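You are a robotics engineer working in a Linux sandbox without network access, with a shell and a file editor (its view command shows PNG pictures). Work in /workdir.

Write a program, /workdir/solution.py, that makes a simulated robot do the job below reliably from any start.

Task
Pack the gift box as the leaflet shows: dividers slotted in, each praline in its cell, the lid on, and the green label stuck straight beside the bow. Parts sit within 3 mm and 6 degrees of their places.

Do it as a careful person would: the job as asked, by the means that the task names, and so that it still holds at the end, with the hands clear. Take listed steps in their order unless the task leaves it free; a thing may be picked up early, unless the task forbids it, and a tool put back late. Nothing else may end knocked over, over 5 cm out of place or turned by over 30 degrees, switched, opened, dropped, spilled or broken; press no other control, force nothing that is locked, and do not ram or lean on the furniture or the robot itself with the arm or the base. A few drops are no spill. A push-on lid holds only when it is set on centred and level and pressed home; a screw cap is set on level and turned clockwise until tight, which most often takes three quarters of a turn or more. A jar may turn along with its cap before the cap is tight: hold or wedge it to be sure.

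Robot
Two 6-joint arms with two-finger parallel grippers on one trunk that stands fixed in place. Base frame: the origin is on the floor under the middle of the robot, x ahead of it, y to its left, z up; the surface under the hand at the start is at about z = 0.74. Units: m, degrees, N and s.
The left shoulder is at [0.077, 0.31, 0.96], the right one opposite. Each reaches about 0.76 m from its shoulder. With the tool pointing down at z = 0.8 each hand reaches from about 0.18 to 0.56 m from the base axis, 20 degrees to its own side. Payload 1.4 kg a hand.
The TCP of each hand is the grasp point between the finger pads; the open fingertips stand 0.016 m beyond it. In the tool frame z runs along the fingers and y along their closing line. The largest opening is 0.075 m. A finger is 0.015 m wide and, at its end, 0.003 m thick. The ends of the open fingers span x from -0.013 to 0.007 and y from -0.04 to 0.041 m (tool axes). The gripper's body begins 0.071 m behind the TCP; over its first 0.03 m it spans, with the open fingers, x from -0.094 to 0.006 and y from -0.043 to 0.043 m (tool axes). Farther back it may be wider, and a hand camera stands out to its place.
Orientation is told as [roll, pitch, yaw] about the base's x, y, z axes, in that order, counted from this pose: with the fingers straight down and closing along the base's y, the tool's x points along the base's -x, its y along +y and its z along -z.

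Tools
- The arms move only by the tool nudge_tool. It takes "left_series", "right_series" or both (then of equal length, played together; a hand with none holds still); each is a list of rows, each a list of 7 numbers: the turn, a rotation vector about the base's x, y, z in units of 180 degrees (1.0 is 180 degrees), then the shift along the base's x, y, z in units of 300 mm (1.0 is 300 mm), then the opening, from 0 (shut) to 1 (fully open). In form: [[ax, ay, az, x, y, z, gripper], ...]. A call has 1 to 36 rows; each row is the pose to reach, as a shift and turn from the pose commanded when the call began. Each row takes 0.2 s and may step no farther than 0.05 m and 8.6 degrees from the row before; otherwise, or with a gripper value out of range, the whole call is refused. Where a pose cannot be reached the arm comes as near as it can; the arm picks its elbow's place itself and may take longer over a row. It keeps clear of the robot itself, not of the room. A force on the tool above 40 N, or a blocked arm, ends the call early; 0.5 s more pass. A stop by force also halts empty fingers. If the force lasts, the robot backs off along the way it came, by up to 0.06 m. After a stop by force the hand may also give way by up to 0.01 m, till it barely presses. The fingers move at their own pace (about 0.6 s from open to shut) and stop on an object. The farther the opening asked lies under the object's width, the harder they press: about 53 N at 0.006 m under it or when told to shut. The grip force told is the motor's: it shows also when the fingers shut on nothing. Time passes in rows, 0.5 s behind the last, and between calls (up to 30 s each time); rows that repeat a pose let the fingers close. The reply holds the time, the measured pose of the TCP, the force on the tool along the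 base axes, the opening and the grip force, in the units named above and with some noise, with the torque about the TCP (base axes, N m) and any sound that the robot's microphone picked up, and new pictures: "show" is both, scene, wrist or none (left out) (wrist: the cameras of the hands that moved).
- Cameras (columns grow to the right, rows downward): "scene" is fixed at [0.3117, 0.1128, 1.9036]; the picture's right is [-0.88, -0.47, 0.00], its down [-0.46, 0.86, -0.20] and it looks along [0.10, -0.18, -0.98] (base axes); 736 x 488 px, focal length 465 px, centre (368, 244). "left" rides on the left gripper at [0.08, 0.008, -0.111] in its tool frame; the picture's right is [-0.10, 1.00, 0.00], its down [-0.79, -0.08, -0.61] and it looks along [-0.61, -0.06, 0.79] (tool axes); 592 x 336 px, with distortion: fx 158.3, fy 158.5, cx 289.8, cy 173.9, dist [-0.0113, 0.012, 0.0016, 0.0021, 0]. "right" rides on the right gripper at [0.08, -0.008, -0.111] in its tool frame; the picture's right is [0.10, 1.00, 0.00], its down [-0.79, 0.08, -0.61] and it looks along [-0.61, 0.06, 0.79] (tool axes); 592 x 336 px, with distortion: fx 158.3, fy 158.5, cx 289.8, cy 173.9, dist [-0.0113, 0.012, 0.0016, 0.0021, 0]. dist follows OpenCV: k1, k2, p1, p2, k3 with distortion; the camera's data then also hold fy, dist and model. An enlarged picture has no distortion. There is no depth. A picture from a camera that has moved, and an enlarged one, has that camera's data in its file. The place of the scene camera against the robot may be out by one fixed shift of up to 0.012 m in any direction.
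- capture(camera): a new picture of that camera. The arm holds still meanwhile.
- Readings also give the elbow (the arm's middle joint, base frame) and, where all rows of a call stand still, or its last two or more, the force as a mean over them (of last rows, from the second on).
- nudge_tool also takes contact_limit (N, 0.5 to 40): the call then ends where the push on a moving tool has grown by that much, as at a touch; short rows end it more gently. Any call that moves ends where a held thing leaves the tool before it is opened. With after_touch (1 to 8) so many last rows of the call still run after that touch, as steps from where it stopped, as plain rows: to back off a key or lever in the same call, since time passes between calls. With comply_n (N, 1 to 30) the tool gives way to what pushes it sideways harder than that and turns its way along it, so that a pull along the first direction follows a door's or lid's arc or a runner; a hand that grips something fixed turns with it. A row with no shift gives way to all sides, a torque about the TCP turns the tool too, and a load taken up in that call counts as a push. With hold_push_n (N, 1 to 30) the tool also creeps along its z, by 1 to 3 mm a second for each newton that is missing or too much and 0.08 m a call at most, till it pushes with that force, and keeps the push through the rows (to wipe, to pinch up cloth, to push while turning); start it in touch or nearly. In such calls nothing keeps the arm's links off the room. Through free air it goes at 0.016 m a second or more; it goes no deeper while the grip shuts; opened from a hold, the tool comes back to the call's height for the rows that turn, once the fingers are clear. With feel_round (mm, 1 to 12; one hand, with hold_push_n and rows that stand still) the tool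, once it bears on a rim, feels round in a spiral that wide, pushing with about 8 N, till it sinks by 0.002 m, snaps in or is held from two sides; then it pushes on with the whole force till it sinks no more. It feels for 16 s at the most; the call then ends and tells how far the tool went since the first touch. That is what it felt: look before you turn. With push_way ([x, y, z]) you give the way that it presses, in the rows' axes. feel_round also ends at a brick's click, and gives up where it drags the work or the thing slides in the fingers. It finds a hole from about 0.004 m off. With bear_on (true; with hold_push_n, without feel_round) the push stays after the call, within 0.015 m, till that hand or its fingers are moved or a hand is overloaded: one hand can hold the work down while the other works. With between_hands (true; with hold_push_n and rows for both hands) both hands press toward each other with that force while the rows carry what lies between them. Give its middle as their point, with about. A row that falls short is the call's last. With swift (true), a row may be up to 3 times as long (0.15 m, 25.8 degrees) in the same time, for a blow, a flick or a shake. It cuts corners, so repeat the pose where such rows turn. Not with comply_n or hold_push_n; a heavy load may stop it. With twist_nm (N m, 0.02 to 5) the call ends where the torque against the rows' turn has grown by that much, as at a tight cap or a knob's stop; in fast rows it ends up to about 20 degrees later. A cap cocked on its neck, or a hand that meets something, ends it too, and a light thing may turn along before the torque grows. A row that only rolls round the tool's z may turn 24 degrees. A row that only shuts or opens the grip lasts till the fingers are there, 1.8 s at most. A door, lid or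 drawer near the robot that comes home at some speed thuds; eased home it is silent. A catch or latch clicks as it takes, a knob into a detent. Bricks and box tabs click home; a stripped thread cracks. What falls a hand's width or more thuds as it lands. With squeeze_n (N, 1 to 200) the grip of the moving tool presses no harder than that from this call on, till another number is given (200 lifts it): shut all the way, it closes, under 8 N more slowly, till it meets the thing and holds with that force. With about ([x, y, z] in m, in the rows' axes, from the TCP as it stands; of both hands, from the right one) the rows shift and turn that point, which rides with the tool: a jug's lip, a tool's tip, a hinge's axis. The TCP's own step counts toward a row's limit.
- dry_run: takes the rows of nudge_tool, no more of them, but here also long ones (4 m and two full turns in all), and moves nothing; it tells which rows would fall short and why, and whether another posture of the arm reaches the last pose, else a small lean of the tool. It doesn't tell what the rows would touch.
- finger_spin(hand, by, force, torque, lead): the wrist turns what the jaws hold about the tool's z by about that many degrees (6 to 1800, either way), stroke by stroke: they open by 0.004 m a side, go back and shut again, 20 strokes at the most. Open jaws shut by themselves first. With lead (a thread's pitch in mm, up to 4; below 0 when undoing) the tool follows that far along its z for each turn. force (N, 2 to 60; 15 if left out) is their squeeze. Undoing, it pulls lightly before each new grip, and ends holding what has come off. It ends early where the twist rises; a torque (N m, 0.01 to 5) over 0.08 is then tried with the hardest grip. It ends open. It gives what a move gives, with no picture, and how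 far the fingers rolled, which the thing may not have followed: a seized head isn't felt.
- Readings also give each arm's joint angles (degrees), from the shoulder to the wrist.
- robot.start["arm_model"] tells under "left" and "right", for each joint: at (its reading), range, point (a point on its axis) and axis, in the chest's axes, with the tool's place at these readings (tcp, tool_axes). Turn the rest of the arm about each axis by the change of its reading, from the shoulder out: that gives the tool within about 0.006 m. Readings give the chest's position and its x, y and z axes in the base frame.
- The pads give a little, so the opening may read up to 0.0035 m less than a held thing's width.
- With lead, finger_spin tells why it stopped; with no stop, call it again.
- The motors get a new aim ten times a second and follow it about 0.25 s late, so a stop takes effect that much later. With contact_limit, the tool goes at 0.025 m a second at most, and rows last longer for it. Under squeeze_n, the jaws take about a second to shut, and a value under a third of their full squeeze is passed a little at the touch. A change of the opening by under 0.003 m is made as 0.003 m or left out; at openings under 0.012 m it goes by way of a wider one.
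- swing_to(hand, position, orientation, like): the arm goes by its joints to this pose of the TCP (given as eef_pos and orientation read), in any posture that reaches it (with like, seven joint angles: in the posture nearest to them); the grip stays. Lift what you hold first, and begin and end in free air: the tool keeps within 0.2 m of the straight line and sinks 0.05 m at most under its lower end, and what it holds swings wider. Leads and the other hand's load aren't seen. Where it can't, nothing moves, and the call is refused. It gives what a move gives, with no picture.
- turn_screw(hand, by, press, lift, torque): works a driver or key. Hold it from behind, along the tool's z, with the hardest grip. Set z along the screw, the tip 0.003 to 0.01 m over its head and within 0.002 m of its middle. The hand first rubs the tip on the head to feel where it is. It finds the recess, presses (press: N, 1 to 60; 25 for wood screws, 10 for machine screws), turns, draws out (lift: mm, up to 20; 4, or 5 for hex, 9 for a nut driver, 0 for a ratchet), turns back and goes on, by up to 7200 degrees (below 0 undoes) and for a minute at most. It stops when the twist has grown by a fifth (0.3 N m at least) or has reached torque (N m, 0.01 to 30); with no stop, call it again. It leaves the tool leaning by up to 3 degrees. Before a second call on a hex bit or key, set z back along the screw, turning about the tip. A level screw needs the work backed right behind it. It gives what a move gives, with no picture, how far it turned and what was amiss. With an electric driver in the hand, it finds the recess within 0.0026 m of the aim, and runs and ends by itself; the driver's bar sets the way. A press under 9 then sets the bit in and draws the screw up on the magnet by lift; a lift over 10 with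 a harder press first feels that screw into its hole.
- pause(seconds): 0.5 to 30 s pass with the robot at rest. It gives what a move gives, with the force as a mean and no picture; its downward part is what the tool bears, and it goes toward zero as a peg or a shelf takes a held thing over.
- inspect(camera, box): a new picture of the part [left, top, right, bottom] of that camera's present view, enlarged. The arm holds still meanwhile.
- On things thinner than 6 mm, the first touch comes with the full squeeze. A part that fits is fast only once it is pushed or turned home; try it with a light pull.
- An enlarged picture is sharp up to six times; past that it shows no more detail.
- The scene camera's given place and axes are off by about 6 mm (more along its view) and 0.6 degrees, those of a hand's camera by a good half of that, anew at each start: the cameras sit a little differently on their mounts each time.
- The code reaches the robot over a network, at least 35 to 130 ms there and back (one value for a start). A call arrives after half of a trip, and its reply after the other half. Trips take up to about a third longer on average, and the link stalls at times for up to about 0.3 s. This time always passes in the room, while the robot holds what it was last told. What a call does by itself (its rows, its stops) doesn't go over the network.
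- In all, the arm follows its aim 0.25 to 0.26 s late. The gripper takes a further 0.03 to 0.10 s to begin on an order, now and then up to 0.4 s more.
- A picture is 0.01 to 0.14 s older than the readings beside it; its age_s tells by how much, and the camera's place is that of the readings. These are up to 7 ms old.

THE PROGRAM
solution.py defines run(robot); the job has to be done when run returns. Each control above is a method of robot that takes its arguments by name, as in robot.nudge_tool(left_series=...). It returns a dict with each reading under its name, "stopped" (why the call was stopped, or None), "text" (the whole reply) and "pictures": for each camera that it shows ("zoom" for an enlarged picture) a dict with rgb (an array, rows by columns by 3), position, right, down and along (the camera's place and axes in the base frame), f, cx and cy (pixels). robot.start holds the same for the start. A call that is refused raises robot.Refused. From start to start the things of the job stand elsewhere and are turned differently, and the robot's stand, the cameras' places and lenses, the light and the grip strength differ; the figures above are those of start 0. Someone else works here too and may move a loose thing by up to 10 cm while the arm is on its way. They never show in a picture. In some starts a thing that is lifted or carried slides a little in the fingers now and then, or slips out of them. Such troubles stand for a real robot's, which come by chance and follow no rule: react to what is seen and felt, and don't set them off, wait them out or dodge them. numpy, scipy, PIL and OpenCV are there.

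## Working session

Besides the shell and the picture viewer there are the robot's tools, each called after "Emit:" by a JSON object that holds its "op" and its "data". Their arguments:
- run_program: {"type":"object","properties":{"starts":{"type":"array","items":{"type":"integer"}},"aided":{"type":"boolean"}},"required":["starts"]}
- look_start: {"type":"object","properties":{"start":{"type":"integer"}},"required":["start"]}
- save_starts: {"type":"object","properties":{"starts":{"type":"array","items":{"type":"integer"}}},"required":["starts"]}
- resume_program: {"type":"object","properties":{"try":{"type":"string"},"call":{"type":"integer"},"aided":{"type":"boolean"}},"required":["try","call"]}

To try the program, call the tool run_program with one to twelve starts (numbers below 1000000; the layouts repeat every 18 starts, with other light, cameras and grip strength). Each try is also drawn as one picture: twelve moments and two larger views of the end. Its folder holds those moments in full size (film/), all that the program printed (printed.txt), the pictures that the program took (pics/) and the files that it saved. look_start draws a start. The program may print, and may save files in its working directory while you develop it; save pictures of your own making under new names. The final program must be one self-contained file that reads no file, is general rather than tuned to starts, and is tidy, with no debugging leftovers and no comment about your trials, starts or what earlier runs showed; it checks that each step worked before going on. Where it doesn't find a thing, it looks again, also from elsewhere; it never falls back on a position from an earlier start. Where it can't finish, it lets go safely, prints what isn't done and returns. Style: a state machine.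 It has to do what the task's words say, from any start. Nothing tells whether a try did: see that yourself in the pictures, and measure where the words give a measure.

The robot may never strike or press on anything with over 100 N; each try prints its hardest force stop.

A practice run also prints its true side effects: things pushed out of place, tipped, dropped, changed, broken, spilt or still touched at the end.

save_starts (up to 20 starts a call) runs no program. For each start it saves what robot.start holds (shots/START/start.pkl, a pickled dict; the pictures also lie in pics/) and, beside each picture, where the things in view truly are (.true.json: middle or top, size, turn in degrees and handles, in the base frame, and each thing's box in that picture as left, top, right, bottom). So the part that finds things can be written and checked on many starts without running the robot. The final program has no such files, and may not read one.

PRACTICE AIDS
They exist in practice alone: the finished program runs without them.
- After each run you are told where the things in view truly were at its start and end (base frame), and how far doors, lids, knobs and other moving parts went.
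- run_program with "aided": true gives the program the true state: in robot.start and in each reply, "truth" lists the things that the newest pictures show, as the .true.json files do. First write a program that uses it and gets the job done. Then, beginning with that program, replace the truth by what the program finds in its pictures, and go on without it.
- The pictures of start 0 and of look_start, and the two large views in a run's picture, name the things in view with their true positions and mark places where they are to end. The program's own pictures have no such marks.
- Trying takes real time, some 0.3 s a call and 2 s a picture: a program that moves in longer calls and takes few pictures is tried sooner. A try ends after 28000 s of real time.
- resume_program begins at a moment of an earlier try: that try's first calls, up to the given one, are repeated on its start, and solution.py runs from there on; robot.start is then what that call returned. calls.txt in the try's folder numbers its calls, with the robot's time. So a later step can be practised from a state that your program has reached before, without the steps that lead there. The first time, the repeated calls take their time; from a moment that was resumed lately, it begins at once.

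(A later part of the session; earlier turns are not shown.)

```bash
cd /workdir; ls; ls runs/023_start8; cat runs/023_start8/log.txt | tail -60; cat dev/e10.py; wc -l src/*.py
```

```text
build.sh
dev
pics
runs
shots
solution.py
src
start0
tmp
calls.txt
ck059.pkl
ck084.pkl
film
film.png
log.txt
pics
printed.txt
s077.png
s079.png
s082.png
solution.py
t062_001.jpg
t070_002.jpg
v062.pkl
v064.pkl
v065.pkl
v067.pkl
v068.pkl
v070.pkl
v074.pkl
v076.pkl
v081.pkl
v084.pkl
[59] STATE _lid 167.8 0
[62] recognise lid 0.92 0.82 [638.9, -136.3, 738.5, -0.0, -0.1, -82.9]
[62] lid [638.9, -136.3, 738.5, 0.0, 0.0, -82.9]
[68] grip [-0.0, -6.5, 33.7, -108.5, 108.5, 32.2]
[70] measure lid 0.75 [638.8, -135.4, 737.9, -0.2, 0.2, -82.8]
[71]   settle [1.61 1.37 0.93] [ 0.23 -0.35  0.24]
[72]   settle [-1.12  0.76 -0.1 ] [0.14 0.34 0.14]
[73]   settle [-0.92  0.26  0.11] [-0.1   0.21 -0.02]
[75] width 0.0612 13.7
[79] width 0.0612
[79] strain 0.008323929723017591
[84] STATE _lid 215.9 59
def _lid(self):
    arm = self.right
    lid = self.find(LID)
    LOG('lid', V(lid))
    for tilt, turn, d in ((0, 0, .16), (0, 50, .12)):
        self.travel(arm, self.viewpoint(arm, lid[:3, 3], d, tilt, turn))
        arm.look(apply(lid, LID.corners)); arm.look(apply(lid, cuboid(.07, .09, .03)))
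    solids = self.solids(LID)
    opts = [(tilt / 40, praline_grip(d, tilt, 0, LID_HEIGHT + .002, .07)) for d in (-90, 90) for tilt in range(0, 56, 3)]
    grip = cheapest(opts, lambda g: self.cost(arm, lid @ g, .075, solids), 'x')
    LOG('grip', V(grip))
    self.approach(arm, LID, grip, .075)
    arm.look(apply(lid, cuboid(.07, .09, .03)))
    LOG('width', arm.close(15), arm.readings['right_finger_force'])
    SCENE(self, lid[:3, 3] + UP * .02, .12)
    self.load = Load(arm, LID, inv(arm.pose) @ self.known[LID])
    arm.line(raised(arm.pose, .02), step=.004)
    SCENE(self, lid[:3, 3] + UP * .02, .26)
    LOG('width', arm.opening)
    box = self.known[BOX]
    tool = cheapest([(0, self.load.tool(raised(box @ rot_z(t), .045))) for t in (0, 180)], arm.model.strain, 'y')
    LOG('strain', arm.model.strain(tool))
    self.travel(arm, tool)
    arm.look(apply(box, BOX.corners), .02)
    SCENE(self, box[:3, 3] + UP * .04, .26)
    eye = self.left
    self.travel(eye, eye.facing(box[:3, 3] + UP * .05, 35) @ shift(0.02, 0, -0.24), alone=False)
    eye.look(apply(box, cuboid(.25, .09, .06)))
    CHECKPOINT(DEV['robot'], self, self.choose)
Packer.choose = _lid
   95 src/a_geom.py
  229 src/b_arm.py
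  234 src/c_vision.py
  212 src/d_parts.py
   54 src/e_calib.py
   91 src/f_room.py
  224 src/g_cell.py
  344 src/h_job.py
 1483 total
```

```bash
cd /workdir; cat src/a_geom.py src/b_arm.py
```

```text
"""Packs the praline gift box: dividers, pralines, lid and label, in the leaflet's order.

The scene camera says roughly where things are. Every grasp and every placement is then
steered by a hand camera, which fits edge models of the parts to enlarged pictures.
Poses are 4x4 matrices in the base frame; lengths are in metres, angles in degrees.
"""
from dataclasses import dataclass
from functools import cached_property, lru_cache
from itertools import product

import cv2
import numpy as np
from numpy.linalg import inv, norm
from scipy.optimize import least_squares

# ---------------------------------------------------------------------------- geometry

UP = np.array([0.0, 0.0, 1.0])


def rotation(vector):
    return cv2.Rodrigues(np.radians(np.asarray(vector, float)))[0]


def rotation_vector(matrix):
    return np.degrees(cv2.Rodrigues(np.ascontiguousarray(matrix[:3, :3]))[0].ravel())


def pose(position=(0, 0, 0), turn=(0, 0, 0)):
    matrix = np.eye(4)
    matrix[:3, :3] = rotation(turn)
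    matrix[:3, 3] = position
    return matrix


def shift(x=0.0, y=0.0, z=0.0):
    return pose((x, y, z))


def rot_x(angle):
    return pose(turn=(angle, 0, 0))


def rot_y(angle):
    return pose(turn=(0, angle, 0))


def rot_z(angle):
    return pose(turn=(0, 0, angle))


def at(position, frame):
    """The frame's orientation at another position."""
    moved = frame.copy()
    moved[:3, 3] = position
    return moved


def apply(frame, points):
    return np.asarray(points, float) @ frame[:3, :3].T + frame[:3, 3]


def heading(vector):
    return float(np.degrees(np.arctan2(vector[1], vector[0])))


def yaw_of(frame):
    return heading(frame[:3, 0])


def wrap(angle, period=360.0):
    return (angle + period / 2) % period - period / 2


def unit(vector):
    return vector / (norm(vector, axis=-1, keepdims=True) + 1e-12)


def gap(a, b):
    """Distance and angle between two poses."""
    return norm(a[:3, 3] - b[:3, 3]), norm(rotation_vector(b @ inv(a)))


def blend(a, b, share):
    turned = pose(turn=share * rotation_vector(b @ inv(a))) @ a
    return at(a[:3, 3] + share * (b[:3, 3] - a[:3, 3]), turned)


def ramp(value, low, high):
    return np.clip((value - low) / (high - low), 0, 1)


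class Setback(Exception):
    """A step did not work out; the state machine looks again and retries it."""


# ---------------------------------------------------------------------------- the arms

FINGERS_DOWN = rot_y(180)
FULL_OPENING = 0.075
FINGERTIP = 0.016
# A finger's cross-sections along the tool's z: (z, x of its slanted edge, thickness).
FINGER_SECTIONS = np.array([(FINGERTIP, -0.005, 0.003), (-0.009, -0.029, 0.008),
                            (-0.03, -0.052, 0.017), (-0.068, -0.094, 0.027)])
UPPER_ARM, FOREARM, WRIST = 0.264, (0.245, 0.06), 0.074
WRIST_TO_TCP = shift(0.1663, 0, -0.044) @ rot_y(90)
JOINT_LOW = np.array([-148, -88, 22, -88, 2, -118.0])
JOINT_HIGH = np.array([173, 118, 175, 88, 178, 118.0])
COMFORT = np.array([20, 20, 40, 20, 20, 20.0])
FRICTION_BAND = np.array([0.3, 1.15, 0.75, 0.62, 0.65, 0.6])
ALL_BUT_ELBOW, SMOOTH_JOINTS = [0, 1, 3, 4, 5], [0, 3, 4, 5]


class Kinematics:
    """Closed-form model of one arm; side is 1 for the left and -1 for the right one."""

    def __init__(self, side, displacement=0.0):
        self.side = side
        self.shoulder = np.array([0.06, 0.3 * side, 0.96]) + displacement

    def forward(self, q):
        s = self.side
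        return (pose(self.shoulder, (0, 0, -s * q[0])) @ pose((0.02, 0, 0), (0, q[1], 0))
                @ pose((0, 0, UPPER_ARM), (0, q[2] - 90, 0))
                @ pose((FOREARM[0], 0, FOREARM[1]), (0, q[3], 0))
                @ pose((WRIST, 0, 0), (0, 0, s * (q[4] - 90))) @ rot_x(-s * q[5]) @ WRIST_TO_TCP)

    def inverse(self, tool):
        wrist = tool @ inv(WRIST_TO_TCP)
        w = wrist[:3, 3] - self.shoulder
        azimuth = heading(w)
        m = rot_z(-azimuth) @ wrist
        pitch = np.arctan2(-m[2, 0], m[0, 0])
        swing = np.degrees(np.arcsin(np.clip(m[1, 0], -1, 1)))
        roll = np.degrees(np.arctan2(-m[1, 2], m[1, 1]))
        out = np.hypot(w[0], w[1]) - 0.02 - WRIST * np.cos(pitch)
        rise = w[2] + WRIST * np.sin(pitch)
        a, b, d = UPPER_ARM, np.hypot(*FOREARM), np.hypot(out, rise)
        bend, lift = np.degrees(np.arccos(np.clip(
            [(d * d - a * a - b * b) / (2 * a * b), (a * a + d * d - b * b) / (2 * a * d)], -1, 1)))
        upper = 90 - heading((out, rise)) - lift
        elbow = bend + heading(FOREARM)
        return np.array([-self.side * azimuth, upper, elbow, np.degrees(pitch) - upper - elbow + 90,
                         90 + self.side * swing, -self.side * roll])

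    def nearest(self, tool, q, free, height_weight=1.0):
        """Joint angles that put the TCP at the tool's position, moving only the free joints."""
        def miss(angles):
            now = self.forward(angles)
            return np.r_[(tool[:3, 3] - now[:3, 3]) * [1e3, 1e3, 1e3 * height_weight],
                         rotation_vector(tool @ inv(now)) * [0.3, 0.3, 1.5]]
        q = q.copy()
        for _ in range(2):
            error = miss(q)
            slopes = np.array([error - miss(q + 0.01 * np.eye(6)[j]) for j in free]).T / 0.01
            q[free] += np.linalg.lstsq(slopes, error, rcond=None)[0]
        return q

    def margin(self, tool):
        """Degrees left to the nearest joint limit; negative when out of reach."""
        q = self.inverse(tool)
        return min((q - JOINT_LOW).min(), (JOINT_HIGH - q).min())

    def strain(self, tool):
        """What it costs to hold this pose: nothing while all joints are well within their range."""
        q = self.inverse(tool)
        margins = np.minimum(q - JOINT_LOW, JOINT_HIGH - q)
        return np.inf if margins.min() < 2 else float(np.square(np.maximum(1 - margins / COMFORT, 0)).sum())

    def line(self, start, end, step):
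        distance, angle = gap(start, end)
        count = int(max(distance / step, angle / 6)) + 1
        return [np.clip(self.inverse(blend(start, end, (k + 1) / count)), JOINT_LOW, JOINT_HIGH)
                for k in range(count)]

    def azimuth(self, point):
        return heading(np.asarray(point)[:2] - self.shoulder[:2])


class Arm:
    """Moves one arm. Each joint is led by its friction band, so that it stops where it should.

    Poses and joint angles are the readings corrected by the joints' calibrated offsets.
    """

    def __init__(self, robot, readings, name):
        self.robot, self.readings, self.name = robot, readings, name
        self.stated = self.model = Kinematics(1 if name == "left" else -1)
        self.offsets, self.calibrated = np.zeros(6), False
        if "pictures" not in readings or name not in readings["pictures"]: return  #DEV
        self.command = self.reading
        self.lens = readings["pictures"][name]
        self.stated_mount = self.mount = inv(self.reading) @ stated_camera(self.lens)
        self.gains = np.ones(3)
        self.grip = min(1.0, self.opening / FULL_OPENING)
        self.lead = {1: FRICTION_BAND.copy(), -1: -FRICTION_BAND}

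    @property
    def reading(self):
        roll, pitch, yaw = self.readings[self.name + "_orientation"]
        return at(self.readings[self.name + "_eef_pos"],
                  rot_z(yaw) @ rot_y(pitch) @ rot_x(roll) @ FINGERS_DOWN)

    @property
    def joints(self):
        return self.stated.inverse(self.reading) + self.offsets

    @property
    def pose(self):
        return self.model.forward(self.joints)

    @property
    def opening(self):
        return self.readings[self.name + "_opening"]

    @property
    def slack(self):
        """The command's offset at which no joint is pushed either way."""
        return (self.lead[1] + self.lead[-1]) / 2

    def send(self, commands, **options):
        """Plays commanded poses, split up to fit the row limits."""
        poses, last = [], self.command
        for target in commands:
            distance, angle = gap(last, target)
            count = int(max(distance / 0.048, angle / 8.3)) + 1
            poses += [blend(last, target, (k + 1) / count) for k in range(count)]
            last = target
        for first in range(0, len(poses), 36):
            part = poses[first:first + 36]
            rows = [[*rotation_vector(p @ inv(self.command)) / 180,
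                     *(p[:3, 3] - self.command[:3, 3]) / 0.3, self.grip] for p in part]
            reply = self.robot.nudge_tool(**{self.name + "_series": np.array(rows).tolist()}, **options)
            self.readings.update(reply)
            self.command = part[-1]
            if reply["stopped"]:
                self.command = self.reading
                self.lead = {1: FRICTION_BAND.copy(), -1: -FRICTION_BAND}
                raise Setback(reply["stopped"])

    def follow(self, path, free=True):
        """Follows a path of joint angles and eases off. In free air it learns from where it came to rest."""
        last, way, commands = self.joints, np.zeros(6), []
        for q in path:
            moving = np.abs(q - last) > 0.06
            way = np.where(moving, np.sign(q - last), way)
            last = np.where(moving, q, last)
            leads = np.where(way > 0, self.lead[1], np.where(way < 0, self.lead[-1], self.slack))
            commands.append(self.stated.forward(last + leads - self.offsets))
        commands += [commands[-1]] * 2 + [self.stated.forward(last + self.slack - self.offsets)]
        self.send(commands)
        lesson = np.clip(0.5 * (last - self.joints), -0.25, 0.25) * free
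        for sign in (1, -1):
            learned = self.lead[sign] + np.where(way == sign, lesson, 0)
            self.lead[sign] = sign * np.clip(sign * learned, 0.4 * FRICTION_BAND, 1.9 * FRICTION_BAND)

    def line(self, *targets, step=0.03, free=True):
        """Moves the TCP along straight lines, at most step metres per row."""
        stops = (self.pose, *targets)
        self.follow([q for a, b in zip(stops, targets) for q in self.model.line(a, b, step)], free)

    def creep(self, target, step=0.003):
        """A short, slow and exact move. The elbow, which sticks and jumps, stays as it is."""
        start, q, path = self.pose, self.joints, []
        count = int(gap(start, target)[0] / step) + 1
        for k in range(count):
            q = self.model.nearest(blend(start, target, (k + 1) / count), q, ALL_BUT_ELBOW)
            path.append(q)
        self.follow(path)

    def settle(self, target, sideways=0.0005, height=0.0015, tries=6):
        """Repeats small corrections, each with the smoothest joints that can make it."""
        for _ in range(tries):
            off = target[:3, 3] - self.pose[:3, 3]
            turn = rotation_vector(target @ inv(self.pose))
            LOG("  settle", off * 1e3, turn)  #DEV
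            if norm(turn[:2]) > 1.3 or norm(off) > 0.008:
                self.line(target, step=0.01)
            elif abs(off[2]) > height:
                self.creep(target)
            elif norm(off[:2]) > sideways or abs(turn[2]) > 0.3:
                self.follow([self.model.nearest(target, self.joints, SMOOTH_JOINTS, 0.05)])
            else:
                break

    def swing(self, target):
        """Goes by the joints, in free air. This also tells where the command stands."""
        joints = self.model.inverse(target) - self.offsets
        command = self.stated.forward(joints)
        turn = command @ inv(FINGERS_DOWN)
        angles = np.degrees([np.arctan2(turn[2, 1], turn[2, 2]), -np.arcsin(turn[2, 0]),
                             np.arctan2(turn[1, 0], turn[0, 0])])
        self.readings.update(self.robot.swing_to(
            hand=self.name, position=command[:3, 3].tolist(), orientation=angles.tolist(),
            like=np.insert(joints, 2, 0).tolist()))
        self.command = command

    def open_to(self, width, **options):
        self.grip = float(np.clip(width / FULL_OPENING, 0, 1))
        self.send([self.command], **options)

    def close(self, force=200):
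        """Shuts the fingers and returns the width at which they stop."""
        self.open_to(0, squeeze_n=force)
        return self.opening

    def facing(self, point, tilt, turn=0.0):
        """The tool at a point, leaning away from the shoulder and rolled round its own axis."""
        return at(point, rot_z(self.model.azimuth(point)) @ rot_y(-tilt) @ rot_z(turn) @ FINGERS_DOWN)

    def look(self, points, border=0.01):
        """An enlarged picture of the hand camera that takes in these points."""
        seen = apply(inv(self.pose @ self.mount), points).reshape(-1, 3)
        depth = np.maximum(seen[:, 2:], 0.05)
        pixels = seen[:, :2] / depth * self.lens["f"] + [self.lens["cx"], self.lens["cy"]]
        size, margin = np.array(self.lens["rgb"].shape[1::-1]), border * self.lens["f"] / depth
        low, high = (pixels - margin).min(0), (pixels + margin).max(0)
        half = size / 2 * np.clip(((high - low) / size).max(), 1 / 5, 0.9)
        middle = np.clip((low + high) / 2, half, size - half)
        box = np.r_[middle - half, middle + half].round().astype(int).tolist()
        picture = self.robot.inspect(camera=self.name, box=box)["pictures"]["zoom"]
        joints = self.stated.inverse(stated_camera(picture) @ inv(self.stated_mount)) + self.offsets
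        tool = self.model.forward(joints)
        return View(picture, tool @ self.mount, tool, self.opening, self.gains)
```

```bash
cd /workdir; cat src/c_vision.py src/d_parts.py
```

```text
# ---------------------------------------------------------------------------- pictures

# Ranges of log(red / green), log(blue / green) and lightness against the picture's bright parts.
COLOURS = {
    "any": ((-9, 9), (-9, 9), (-1, 9)),
    "hand": ((-0.25, 0.25), (-0.5, 0.3), (-1, 0.55)),
    "reddish": ((0.33, 9), (-0.5, 0.4)),
    "maroon": ((0.33, 9), (-0.14, 0.4), (-1, 0.52)),
    "lining": ((0.74, 9), (-0.3, 0.4), (-1, 0.3)),
    "gold": ((0.0, 0.5), (-9, -0.68)),
    "wood": ((0.2, 0.62), (-0.68, -0.24)),
    "label": ((-9, -0.38), (-9, -0.7)),
    "dark": ((0.07, 0.3), (-0.27, 0.0), (-1, 0.38)),
    "milk": ((0.2, 0.46), (-0.46, -0.19), (0.12, 0.62)),
    "brown": ((0.18, 0.7), (-0.6, -0.03)),
    "cream": ((-0.03, 0.11), (-0.3, -0.12), (0.55, 9)),
    "pink": ((0.3, 0.75), (-0.04, 0.25), (0.36, 9)),
    "green": ((-0.42, -0.15), (-0.8, -0.35)),
    "red": ((1.05, 9), (-9, 9)),
}


class View:
    """An undistorted picture with its camera's pose and soft masks of the parts' colours."""

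    def __init__(self, picture, camera=None, tool=None, opening=FULL_OPENING, gains=1.0):
        self.rgb = (picture["rgb"] * gains).astype(np.float32)
        self.size = np.array(self.rgb.shape[1::-1])
        self.focal = picture["f"]
        self.centre = np.array([picture["cx"], picture["cy"]]) - 0.5
        self.camera = stated_camera(picture) if camera is None else camera
        self.tool, self.opening = tool, opening
        NOTE_VIEW(self, picture, gains)  #DEV
        soft = cv2.GaussianBlur(self.rgb, (0, 0), 0.8) + 4
        self.u, self.v = np.log(soft[..., 0] / soft[..., 1]), np.log(soft[..., 2] / soft[..., 1])
        self.light = soft.mean(2) / np.percentile(soft[::4, ::4].mean(2), 90)
        self.masks = {}

    def pixels(self, seen):
        return seen[..., :2] / np.maximum(seen[..., 2:], 1e-3) * self.focal + self.centre

    def project(self, points):
        return self.pixels(apply(inv(self.camera), points))

    def holds(self, pixels, border=0):
        return ((pixels >= border) & (pixels <= self.size - 1 - border)).all(-1)

    @staticmethod
    def sample(image, pixels):
        pixels = pixels.astype(np.float32)
        return cv2.remap(image, pixels[..., 0], pixels[..., 1], cv2.INTER_LINEAR)

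    def mask(self, name):
        """A colour's soft mask; 'not a b' is whatever shows neither colour."""
        if name not in self.masks:
            first, *others = name.split()
            self.masks[name] = (np.prod([1 - self.mask(other) for other in others], axis=0)
                                if first == "not" else self.tinted(*COLOURS[first]))
        return self.masks[name]

    def tinted(self, u, v, light=(0, 9)):
        """How well each pixel lies within these ranges of redness, blueness and lightness."""
        mask = 1.0
        for image, (low, high), soft in ((self.u, u, 0.03), (self.v, v, 0.03), (self.light, light, 0.03)):
            mask = mask * ramp(image, low - soft, low + soft) * ramp(-image, -high - soft, -high + soft)
        return mask

    @cached_property
    def clear(self):
        """What the camera's own hand does not hide."""
        clear = np.ones(self.rgb.shape[:2], np.float32)
        for body in hand_bodies(self.opening) if self.tool is not None else ():
            cv2.fillConvexPoly(clear, cv2.convexHull(self.project(apply(self.tool, body)).astype(np.int32)), 0)
        return cv2.erode(clear, np.ones((9, 9)))


def stated_camera(picture):
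    left, _, right = np.linalg.svd(np.array([picture["right"], picture["down"], picture["along"]]).T)
    camera = pose(picture["position"])
    camera[:3, :3] = left @ right
    return camera


def edge(start, end, inward, step=0.002, trim=0.002):
    """Rows of (point, direction, way to the inside) along a straight edge of a model."""
    start, end = np.array(start, float), np.array(end, float)
    length, direction = norm(end - start), unit(end - start)
    along = np.linspace(trim, length - trim, max(1, int(length / step)))[:, None]
    return np.hstack([start + along * direction, np.tile([*direction, *inward], (len(along), 1))])


def outline(corners, eye, step=0.002):
    """The edges that bound a convex body as seen from the eye."""
    middle = corners.mean(0)
    forward = unit(middle - eye)
    across = np.linalg.svd(forward[None])[2][1:]
    flat = (corners - eye) @ across.T / ((corners - eye) @ forward)[:, None]
    ring = corners[cv2.convexHull(flat.astype(np.float32), returnPoints=False).ravel()]
    return np.vstack([edge(a, b, middle - a, step, min(step, norm(b - a)) / 2)
                      for a, b in zip(ring, np.roll(ring, 1, axis=0))])


def find_steps(view, pixels, normals, inside, outside, reach):
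    """Along each normal, the place where the inside colour gives way to the outside one."""
    offsets = np.arange(-reach - 4, reach + 4.01, 0.5)
    lines = pixels[:, None] + normals[:, None] * offsets[:, None]
    count, rows = len(offsets) - 16, np.arange(len(pixels))

    def moved(values, by):
        return values[:, 8 + by:8 + by + count]
    inner, outer, colours = (view.sample(image, lines) for image in (inside, outside, view.rgb))
    match = np.minimum(moved(inner, -6) + moved(inner, -4), moved(outer, 4) + moved(outer, 6)) / 2
    contrast = norm(moved(colours, 2) - moved(colours, -2), axis=2)
    score = (match > 0.5) * match * contrast / (contrast + 15) * (1 - 0.3 * np.abs(offsets[8:-8]) / reach)
    best = score.argmax(1)
    profile = colours[rows[:, None], best[:, None] + np.arange(3, 14)]
    change = profile[:, -1] - profile[:, 0]
    slope = np.maximum((np.diff(profile, axis=1) * change[:, None]).sum(2), 0) ** 2
    offset = offsets[best + 8] + slope @ (np.arange(10) / 2 - 2.25) / (slope.sum(1) + 1e-9)
    found = pixels + normals * offset[:, None]
    return found, (score[rows, best] > 0) & view.holds(found, 4) & (norm(change, axis=1) > 8)


@dataclass
class Fit:
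    pose: np.ndarray
    covariance: np.ndarray
    hits: int
    share: float


def as_vector(frame):
    return np.r_[frame[:3, 3], rotation_vector(frame)]


def track(view, model, guess, spread, reaches=(16, 8, 4, 2, 2), start=None):
    """Fits a model's edges to a picture, given a guess with this spread in its own axes.

    model(eye) lists (edge rows, inside colour, outside colour) as seen from the eye.
    """
    prior = inv(view.camera) @ guess
    seen, stiffness = prior if start is None else inv(view.camera) @ start, np.diag(1 / np.square(spread))
    for reach in reaches:
        matches, total = [], 0
        for rows, inside, outside in model(inv(seen)[:3, 3]):
            pixels, ahead, inward = (view.pixels(apply(seen, rows[:, :3] + 1e-4 * step))
                                     for step in (0, rows[:, 3:6], unit(rows[:, 6:9])))
            normals = unit(ahead - pixels)[:, ::-1] * [1, -1]
            normals *= np.sign(((pixels - inward) * normals).sum(1))[:, None]
            found, good = find_steps(view, pixels, normals, view.mask(inside), view.mask(outside), reach)
            shown = view.holds(pixels, 4) & (view.sample(view.clear, pixels[None])[0] > 0.5)
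            matches.append(np.hstack([rows[:, :3], found, normals])[good & shown])
            total += shown.sum()
        points, found, normals = np.split(np.vstack(matches), [3, 5], axis=1)
        for turn in range(6):
            scale = max(0.4, 0.4 * reach / 2 ** turn, reach / 10)
            moved = apply(seen, points)
            misses = ((view.pixels(moved) - found) * normals).sum(1)
            by_shift = np.c_[normals, -(normals * moved[:, :2]).sum(1) / moved[:, 2]]
            by_shift = by_shift * (view.focal / moved[:, 2:]) @ seen[:3, :3]
            slopes = np.c_[by_shift, np.radians(np.cross(points, by_shift))]
            weights = 1 / (1 + (misses / scale) ** 2) ** 2 / (6 * scale ** 2)
            curvature = slopes.T @ (slopes * weights[:, None]) + stiffness
            step = np.linalg.solve(curvature, slopes.T @ (weights * misses) + stiffness @ as_vector(inv(prior) @ seen))
            seen = seen @ pose(-step[:3], -step[3:])
    hits = int((np.abs(misses) < 0.9).sum())
    TRACE(view, points, found, misses, seen)  #DEV
    return Fit(view.camera @ seen, inv(curvature), hits, hits / max(total, 20))


def search(view, pattern, area, yaws, cell=0.003):
    """Where a flat pattern shows best on the table: (score, pose).

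    The pattern lists (colour, height, weight, region(x, y)); area is (x0, x1, y0, y1).
    """
    radius, layers = pattern
    x, y = np.meshgrid(np.arange(area[0] - radius, area[1] + radius, cell),
                       np.arange(area[2] - radius, area[3] + radius, cell), indexing="ij")
    maps = []
    for colour, height, _, _ in layers:
        pixels = view.project(np.stack([x, y, np.full_like(x, TABLE + height)], -1))
        maps.append(view.sample(view.mask(colour) * view.clear, pixels))
    steps = np.arange(-int(radius / cell), int(radius / cell) + 1) * cell
    u, v = np.meshgrid(steps, steps, indexing="ij")
    scores = []
    for yaw in np.radians(yaws):
        local = u * np.cos(yaw) + v * np.sin(yaw), v * np.cos(yaw) - u * np.sin(yaw)
        regions = [region(*local).astype(np.float32) for _, _, _, region in layers]
        scores.append(sum(cv2.filter2D(image, -1, region * layer[2] / region.sum())
                          for image, region, layer in zip(maps, regions, layers)))
    scores = np.array(scores) * ((x >= area[0]) & (x <= area[1]) & (y >= area[2]) & (y <= area[3]))
    way, i, j = np.unravel_index(scores.argmax(), scores.shape)
    return float(scores.max()), pose((x[i, j], y[i, j], TABLE), UP * yaws[way])


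def spots(view, rings, height, area, cell=0.003):
    """Round things at this height above the table: (score, position) of each one.

    rings lists (colour, radius, weight); they are circles that face the camera.
    """
    x, y = np.meshgrid(np.arange(area[0], area[1], cell), np.arange(area[2], area[3], cell), indexing="ij")
    seen = apply(inv(view.camera), np.stack([x, y, np.full_like(x, TABLE + height)], -1)).astype(np.float32)
    right = unit(np.cross(seen, [0, 1, 0]))
    down = unit(np.cross(seen, right))
    score = 0
    for colour, radius, weight in rings:
        mask = view.mask(colour) * view.clear
        for angle in np.radians(np.arange(0, 360, 40)):
            pixels = view.pixels(seen + radius * (np.cos(angle) * right + np.sin(angle) * down))
            score = score + view.sample(mask, pixels) * weight / 9
    score = cv2.GaussianBlur(score, (0, 0), 0.5) * view.holds(view.pixels(seen), 8) * (seen[..., 2] > 0.05)
    found = []
    while score.max() > 0.55:
        k = np.unravel_index(score.argmax(), score.shape)
        near = np.hypot(x - x[k], y - y[k]) < 0.024
        peak = near * np.maximum(score - 0.8 * score[k], 0)
        found.append((float(score[k]), np.array([np.average(x, weights=peak), np.average(y, weights=peak), TABLE])))
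        score[near] = 0
    return found


def within(length, width, x0=0.0, y0=0.0):
    return lambda x, y: (np.abs(x - x0) <= length / 2) & (np.abs(y - y0) <= width / 2)


def band(length, width, thickness):
    outer, inner = within(length, width), within(length - 2 * thickness, width - 2 * thickness)
    return lambda x, y: outer(x, y) & ~inner(x, y)


def around(point, radius):
    return point[0] - radius, point[0] + radius, point[1] - radius, point[1] + radius


# ---------------------------------------------------------------------------- the parts

TABLE = 0.74
BOX_LENGTH, BOX_WIDTH, BOX_HEIGHT, WALL, FLOOR, PITCH = 0.239, 0.082, 0.030, 0.003, 0.004, 0.039
DIVIDER_HEIGHT, DIVIDER_THICKNESS, RACK_HEIGHT = 0.016, 0.002, 0.010
LABEL_LENGTH, LABEL_WIDTH, DISPENSER_HEIGHT = 0.06, 0.05, 0.076


@dataclass(eq=False)
class Shape:
    """A kind of thing. Its frame lies in the middle of its underside."""
    name: str
    size: tuple
    edges: callable
    pattern: tuple = None
    share: float = 0.45

    @cached_property
    def corners(self):
        return cuboid(*self.size)


def cuboid(length, width, height, foot=0.0):
    return np.array([(x * length / 2, y * width / 2, foot + z * height)
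                     for x in (-1, 1) for y in (-1, 1) for z in (0, 1)])


def hand_bodies(opening):
    """Corner points of the convex pieces of the two fingers, in the tool's frame."""
    levels = [[(x, opening / 2 + y, z) for x in (0.006, back) for y in (0, thickness)]
              for z, back, thickness in FINGER_SECTIONS]
    return [np.array(a + b) * [1, side, 1] for side in (-1, 1) for a, b in zip(levels, levels[1:])]


def finger_edges(_eye):
    """The outline of the fully open fingertips, in the tool's frame."""
    rows = []
    for side in (-1, 1):
        y = FULL_OPENING / 2
        for start, end, inward, step in (
                ((0.006, y + 0.0034, 0.013), (0.006, y + 0.0068, -0.006), (0, -1, 0), 0.001),
                ((0.005, y, 0.0156), (-0.004, y, 0.0156), (0, 1, 0), 0.001),
                ((-0.0062, y, 0.0141), (-0.017, y, 0.0023), (0, 1, 0), 0.001),
                ((0.006, y + 0.0016, 0.016), (0.006, y + 0.0024, 0.016), (0, 0, -1), 0.0004)):
            rows.append(edge(*np.array([start, end, inward]) * [1, side, 1], step, 0))
    return [(np.vstack(rows), "hand", "not hand")]


def pinching_edges(eye):
    """The outline of the nearer fingertip on a thin plate, as seen from the side."""
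    y = np.sign(eye[1]) * 0.003
    corners = np.array([(0.006, y, -0.02), (0.006, y, FINGERTIP), (-0.005, y, FINGERTIP), (-0.029, y, -0.009)])
    return [(np.vstack([edge(a, b, corners.mean(0) - a, 0.0007, 0.0015) for a, b in zip(corners, corners[1:])]),
             "hand", "not hand")]


def box_edges(eye):
    """The box's outline, the inner edge of its rim and the borders of its golden floor."""
    outer, rims, floor, rim = [], [], [], UP * BOX_HEIGHT
    for k in range(4):
        out, along = rot_z(90 * k)[:3, :2].T

        def side(a, b, height, inward):
            return edge(out * a - along * b + height, out * a + along * b + height, inward)
        a, b = np.roll([BOX_LENGTH / 2, BOX_WIDTH / 2], k)
        outer.append(side(a, b, 0, UP) if eye @ out > a else side(a, b, rim, -out))
        a, b = a - WALL, b - WALL
        if eye @ out > a:
            floor.append(side(a, b, rim, out))
        elif eye @ out < a - 0.15 * eye[2]:
            rims.append(side(a, b, rim, -UP))
            rows = side(a, b, UP * FLOOR, UP)
            sight = rows[:, :3] + (eye - rows[:, :3]) * (BOX_HEIGHT - FLOOR) / (eye[2] - FLOOR)
            shown = (np.abs(sight[:, :2]) < [BOX_LENGTH / 2 - WALL, BOX_WIDTH / 2 - WALL]).all(1)
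            floor.append(rows[shown & (np.abs(wrap(rows[:, :3] @ along, PITCH)) > 0.008)])
    return [(np.vstack(rows), inside, outside) for rows, inside, outside in (
        (outer, "reddish", "not reddish"), (rims, "lining", "not lining"), (floor, "reddish", "gold")) if rows]


def rack_edges(eye):
    return [(outline(RACK.corners, eye), "wood", "not wood gold")]


def label_edges(eye):
    return [(outline(LABEL.corners, eye, 0.001), "label", "not label")]


BOX = Shape("box", (BOX_LENGTH, BOX_WIDTH, BOX_HEIGHT), box_edges, (0.14, [
    ("maroon", BOX_HEIGHT, 1.0, band(BOX_LENGTH, BOX_WIDTH, 0.005)),
    ("maroon", BOX_HEIGHT, -0.5, within(0.2, 0.02)),
    ("gold", BOX_HEIGHT / 2, 0.3, within(0.2, 0.05))]), 0.35)
RACK = Shape("rack", (0.15, 0.26, RACK_HEIGHT), rack_edges, (0.17, [
    ("wood", RACK_HEIGHT, 1.0, band(0.15, 0.26, 0.012)),
    ("wood", RACK_HEIGHT, -0.7, band(0.175, 0.285, 0.012))]))
LABEL = Shape("label", (LABEL_LENGTH, LABEL_WIDTH, 0), label_edges, (0.05, [
    ("label", DISPENSER_HEIGHT, 1.0, band(LABEL_LENGTH, LABEL_WIDTH, 0.008)),
    ("label", DISPENSER_HEIGHT, -0.5, band(LABEL_LENGTH + 0.02, LABEL_WIDTH + 0.02, 0.008)),
    ("label", DISPENSER_HEIGHT, -0.3, within(0.012, 0.02, 0.013))]))


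@dataclass(eq=False)
class Divider:
    """A divider with its slot in the rack's frame and its place in the box's frame."""
    length: float
    slot: np.ndarray
    place: np.ndarray

    @property
    def size(self):
        return self.length, DIVIDER_THICKNESS, DIVIDER_HEIGHT

    def edges(self, eye):
        return [(outline(cuboid(*self.size), eye, 0.001), "gold", "not gold")]


LONG_DIVIDER = Divider(0.232, pose((0.054, 0, FLOOR), UP * 90), shift(z=FLOOR))
SHORT_DIVIDERS = [Divider(0.075, shift(-0.029, 0.05 * k, FLOOR), pose((-PITCH * k, 0, FLOOR), UP * 90))
                  for k in (0, 1, -1, 2, -2)]
DIVIDERS = (LONG_DIVIDER, *SHORT_DIVIDERS)

LID_HEIGHT, RIBBON = 0.015, 0.016


def lid_edges(eye):
    rows = [edge((side * RIBBON / 2, a, LID_HEIGHT), (side * RIBBON / 2, b, LID_HEIGHT), (-side, 0, 0), 0.001)
            for side in (-1, 1) for a, b in ((-0.044, -0.012), (0.012, 0.044))]
    return [(np.vstack(rows), "gold", "not gold")]


LID = Shape("lid", (0.245, 0.088, LID_HEIGHT), lid_edges, (0.08, [
    ("gold", LID_HEIGHT, 0.7, within(RIBBON, 0.088)),
    ("gold", LID_HEIGHT + 0.01, 0.3, within(0.06, RIBBON)),
    ("gold", LID_HEIGHT, -2.0, band(0.12, 0.12, 0.012))]))


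def turned(profile, sides=28):
    """Corner points of a body with these (radius, height) pairs, given in millimetres."""
    angles = np.radians(90 + np.arange(sides) * 360 / sides)
    return np.array([(r * np.cos(a), r * np.sin(a), z) for r, z in profile for a in angles]) / 1000


def rounded_block(width, height, radius):
    ball = [rot_z(a)[:3, :3] @ rot_y(b)[:3, 0] for a in range(0, 360, 45) for b in range(-90, 91, 45)]
    return (cuboid(width - 2 * radius, width - 2 * radius, height - 2 * radius, radius)[:, None]
            + radius * np.array(ball)).reshape(-1, 3)


DOME = turned(((13.5, 0), (13.5, 11), (12.4, 16), (9.3, 19.8), (4.5, 21.7), (1, 22)))
NUT = turned(((5.3, 17.5), (5.3, 19.6), (3, 21.6)))


@dataclass(eq=False)
class Kind:
    """A kind of praline. It has flats every `flats` degrees and looks the same every `period`."""
    name: str
    colour: str
    body: np.ndarray
    width: float = 0.027
    flats: float = 0
    period: float = 0

    def spots(self, view, area):
        if self.colour == "cream":
            return spots(view, (("milk", 0.002, 1.0), ("not cream", 0.0085, -1.0)), 0.021, area)
        return spots(view, ((self.colour, 0.008, 0.75), (self.colour, 0.004, 0.25), (self.colour, 0.02, -1.3),
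                            ("label", 0.02, -1.0)), 0.012, area)

    def fit(self, view, guess, spread, yaws=(0,), on_gold=False):
        """Fits the patch of colour first and the exact outline then. A white praline's patch is its nut."""
        white = self.colour == "cream"

        def patch(eye):
            if white:
                return [(outline(NUT, eye, 0.0005), "brown", "not brown")]
            return [(outline(self.body, eye, 0.001), *(("not gold", "gold") if on_gold else (self.colour, "not " + self.colour)))]

        def exact(eye):
            rim = outline(self.body, eye, 0.001)
            return [(rim, "any", "any")] + patch(eye) if white else [(rim, "any", "any" if on_gold else "not " + self.colour)]
        size = view.focal / norm(guess[:3, 3] - view.camera[:3, 3])
        reaches = [max(2.0, reach * size) for reach in (0.007, 0.004, 0.002, 0.001)]
        rough = max((track(view, patch, guess @ rot_z(yaw), spread, reaches) for yaw in yaws), key=lambda fit: fit.share)
        fit = track(view, exact, at(guess[:3, 3], rough.pose), spread, (reaches[-1], 3, 2), rough.pose)
        fit.share = min(fit.share, 3 * rough.share)
        if self.period > self.flats:
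            x, y = np.meshgrid(*[np.linspace(-0.008, 0.008, 33)] * 2)
            top = view.sample(view.light, view.project(apply(fit.pose, np.stack([x, y, np.full_like(x, 0.0208)], -1))))
            fit.pose = fit.pose @ rot_z(90 * (len(yaws) > 1 and top.mean(1).std() > top.mean(0).std()))
        return fit


KINDS = (Kind("dark dome", "dark", DOME),
         Kind("white nut", "cream", turned(((12.8, 0), (13.5, 16.2), (12.3, 18)))),
         Kind("square milk", "milk", rounded_block(0.025, 0.0203, 0.002), 0.025, 90, 180),
         Kind("pink fluted", "pink", DOME * (1.01, 1.01, 1)),
         Kind("green pistachio", "green", turned(((14.4, 0), (14.4, 16.2), (11.6, 20.3)), 6), 0.025, 60, 60),
         Kind("red dome", "red", DOME))


@dataclass(eq=False)
class Praline:
    kind: Kind
    pose: np.ndarray
    staged: bool = False
    size = (0.029, 0.029, 0.022)


# The leaflet's back row from left to right, then its front row; places are in the box's frame.
CELLS = ([Praline(kind, shift((k - 2.5) * PITCH, PITCH / 2, FLOOR)) for k, kind in enumerate(KINDS)]
         + [Praline(kind, shift((k - 2.5) * PITCH, -PITCH / 2, FLOOR)) for k, kind in enumerate(KINDS[::-1])])
```

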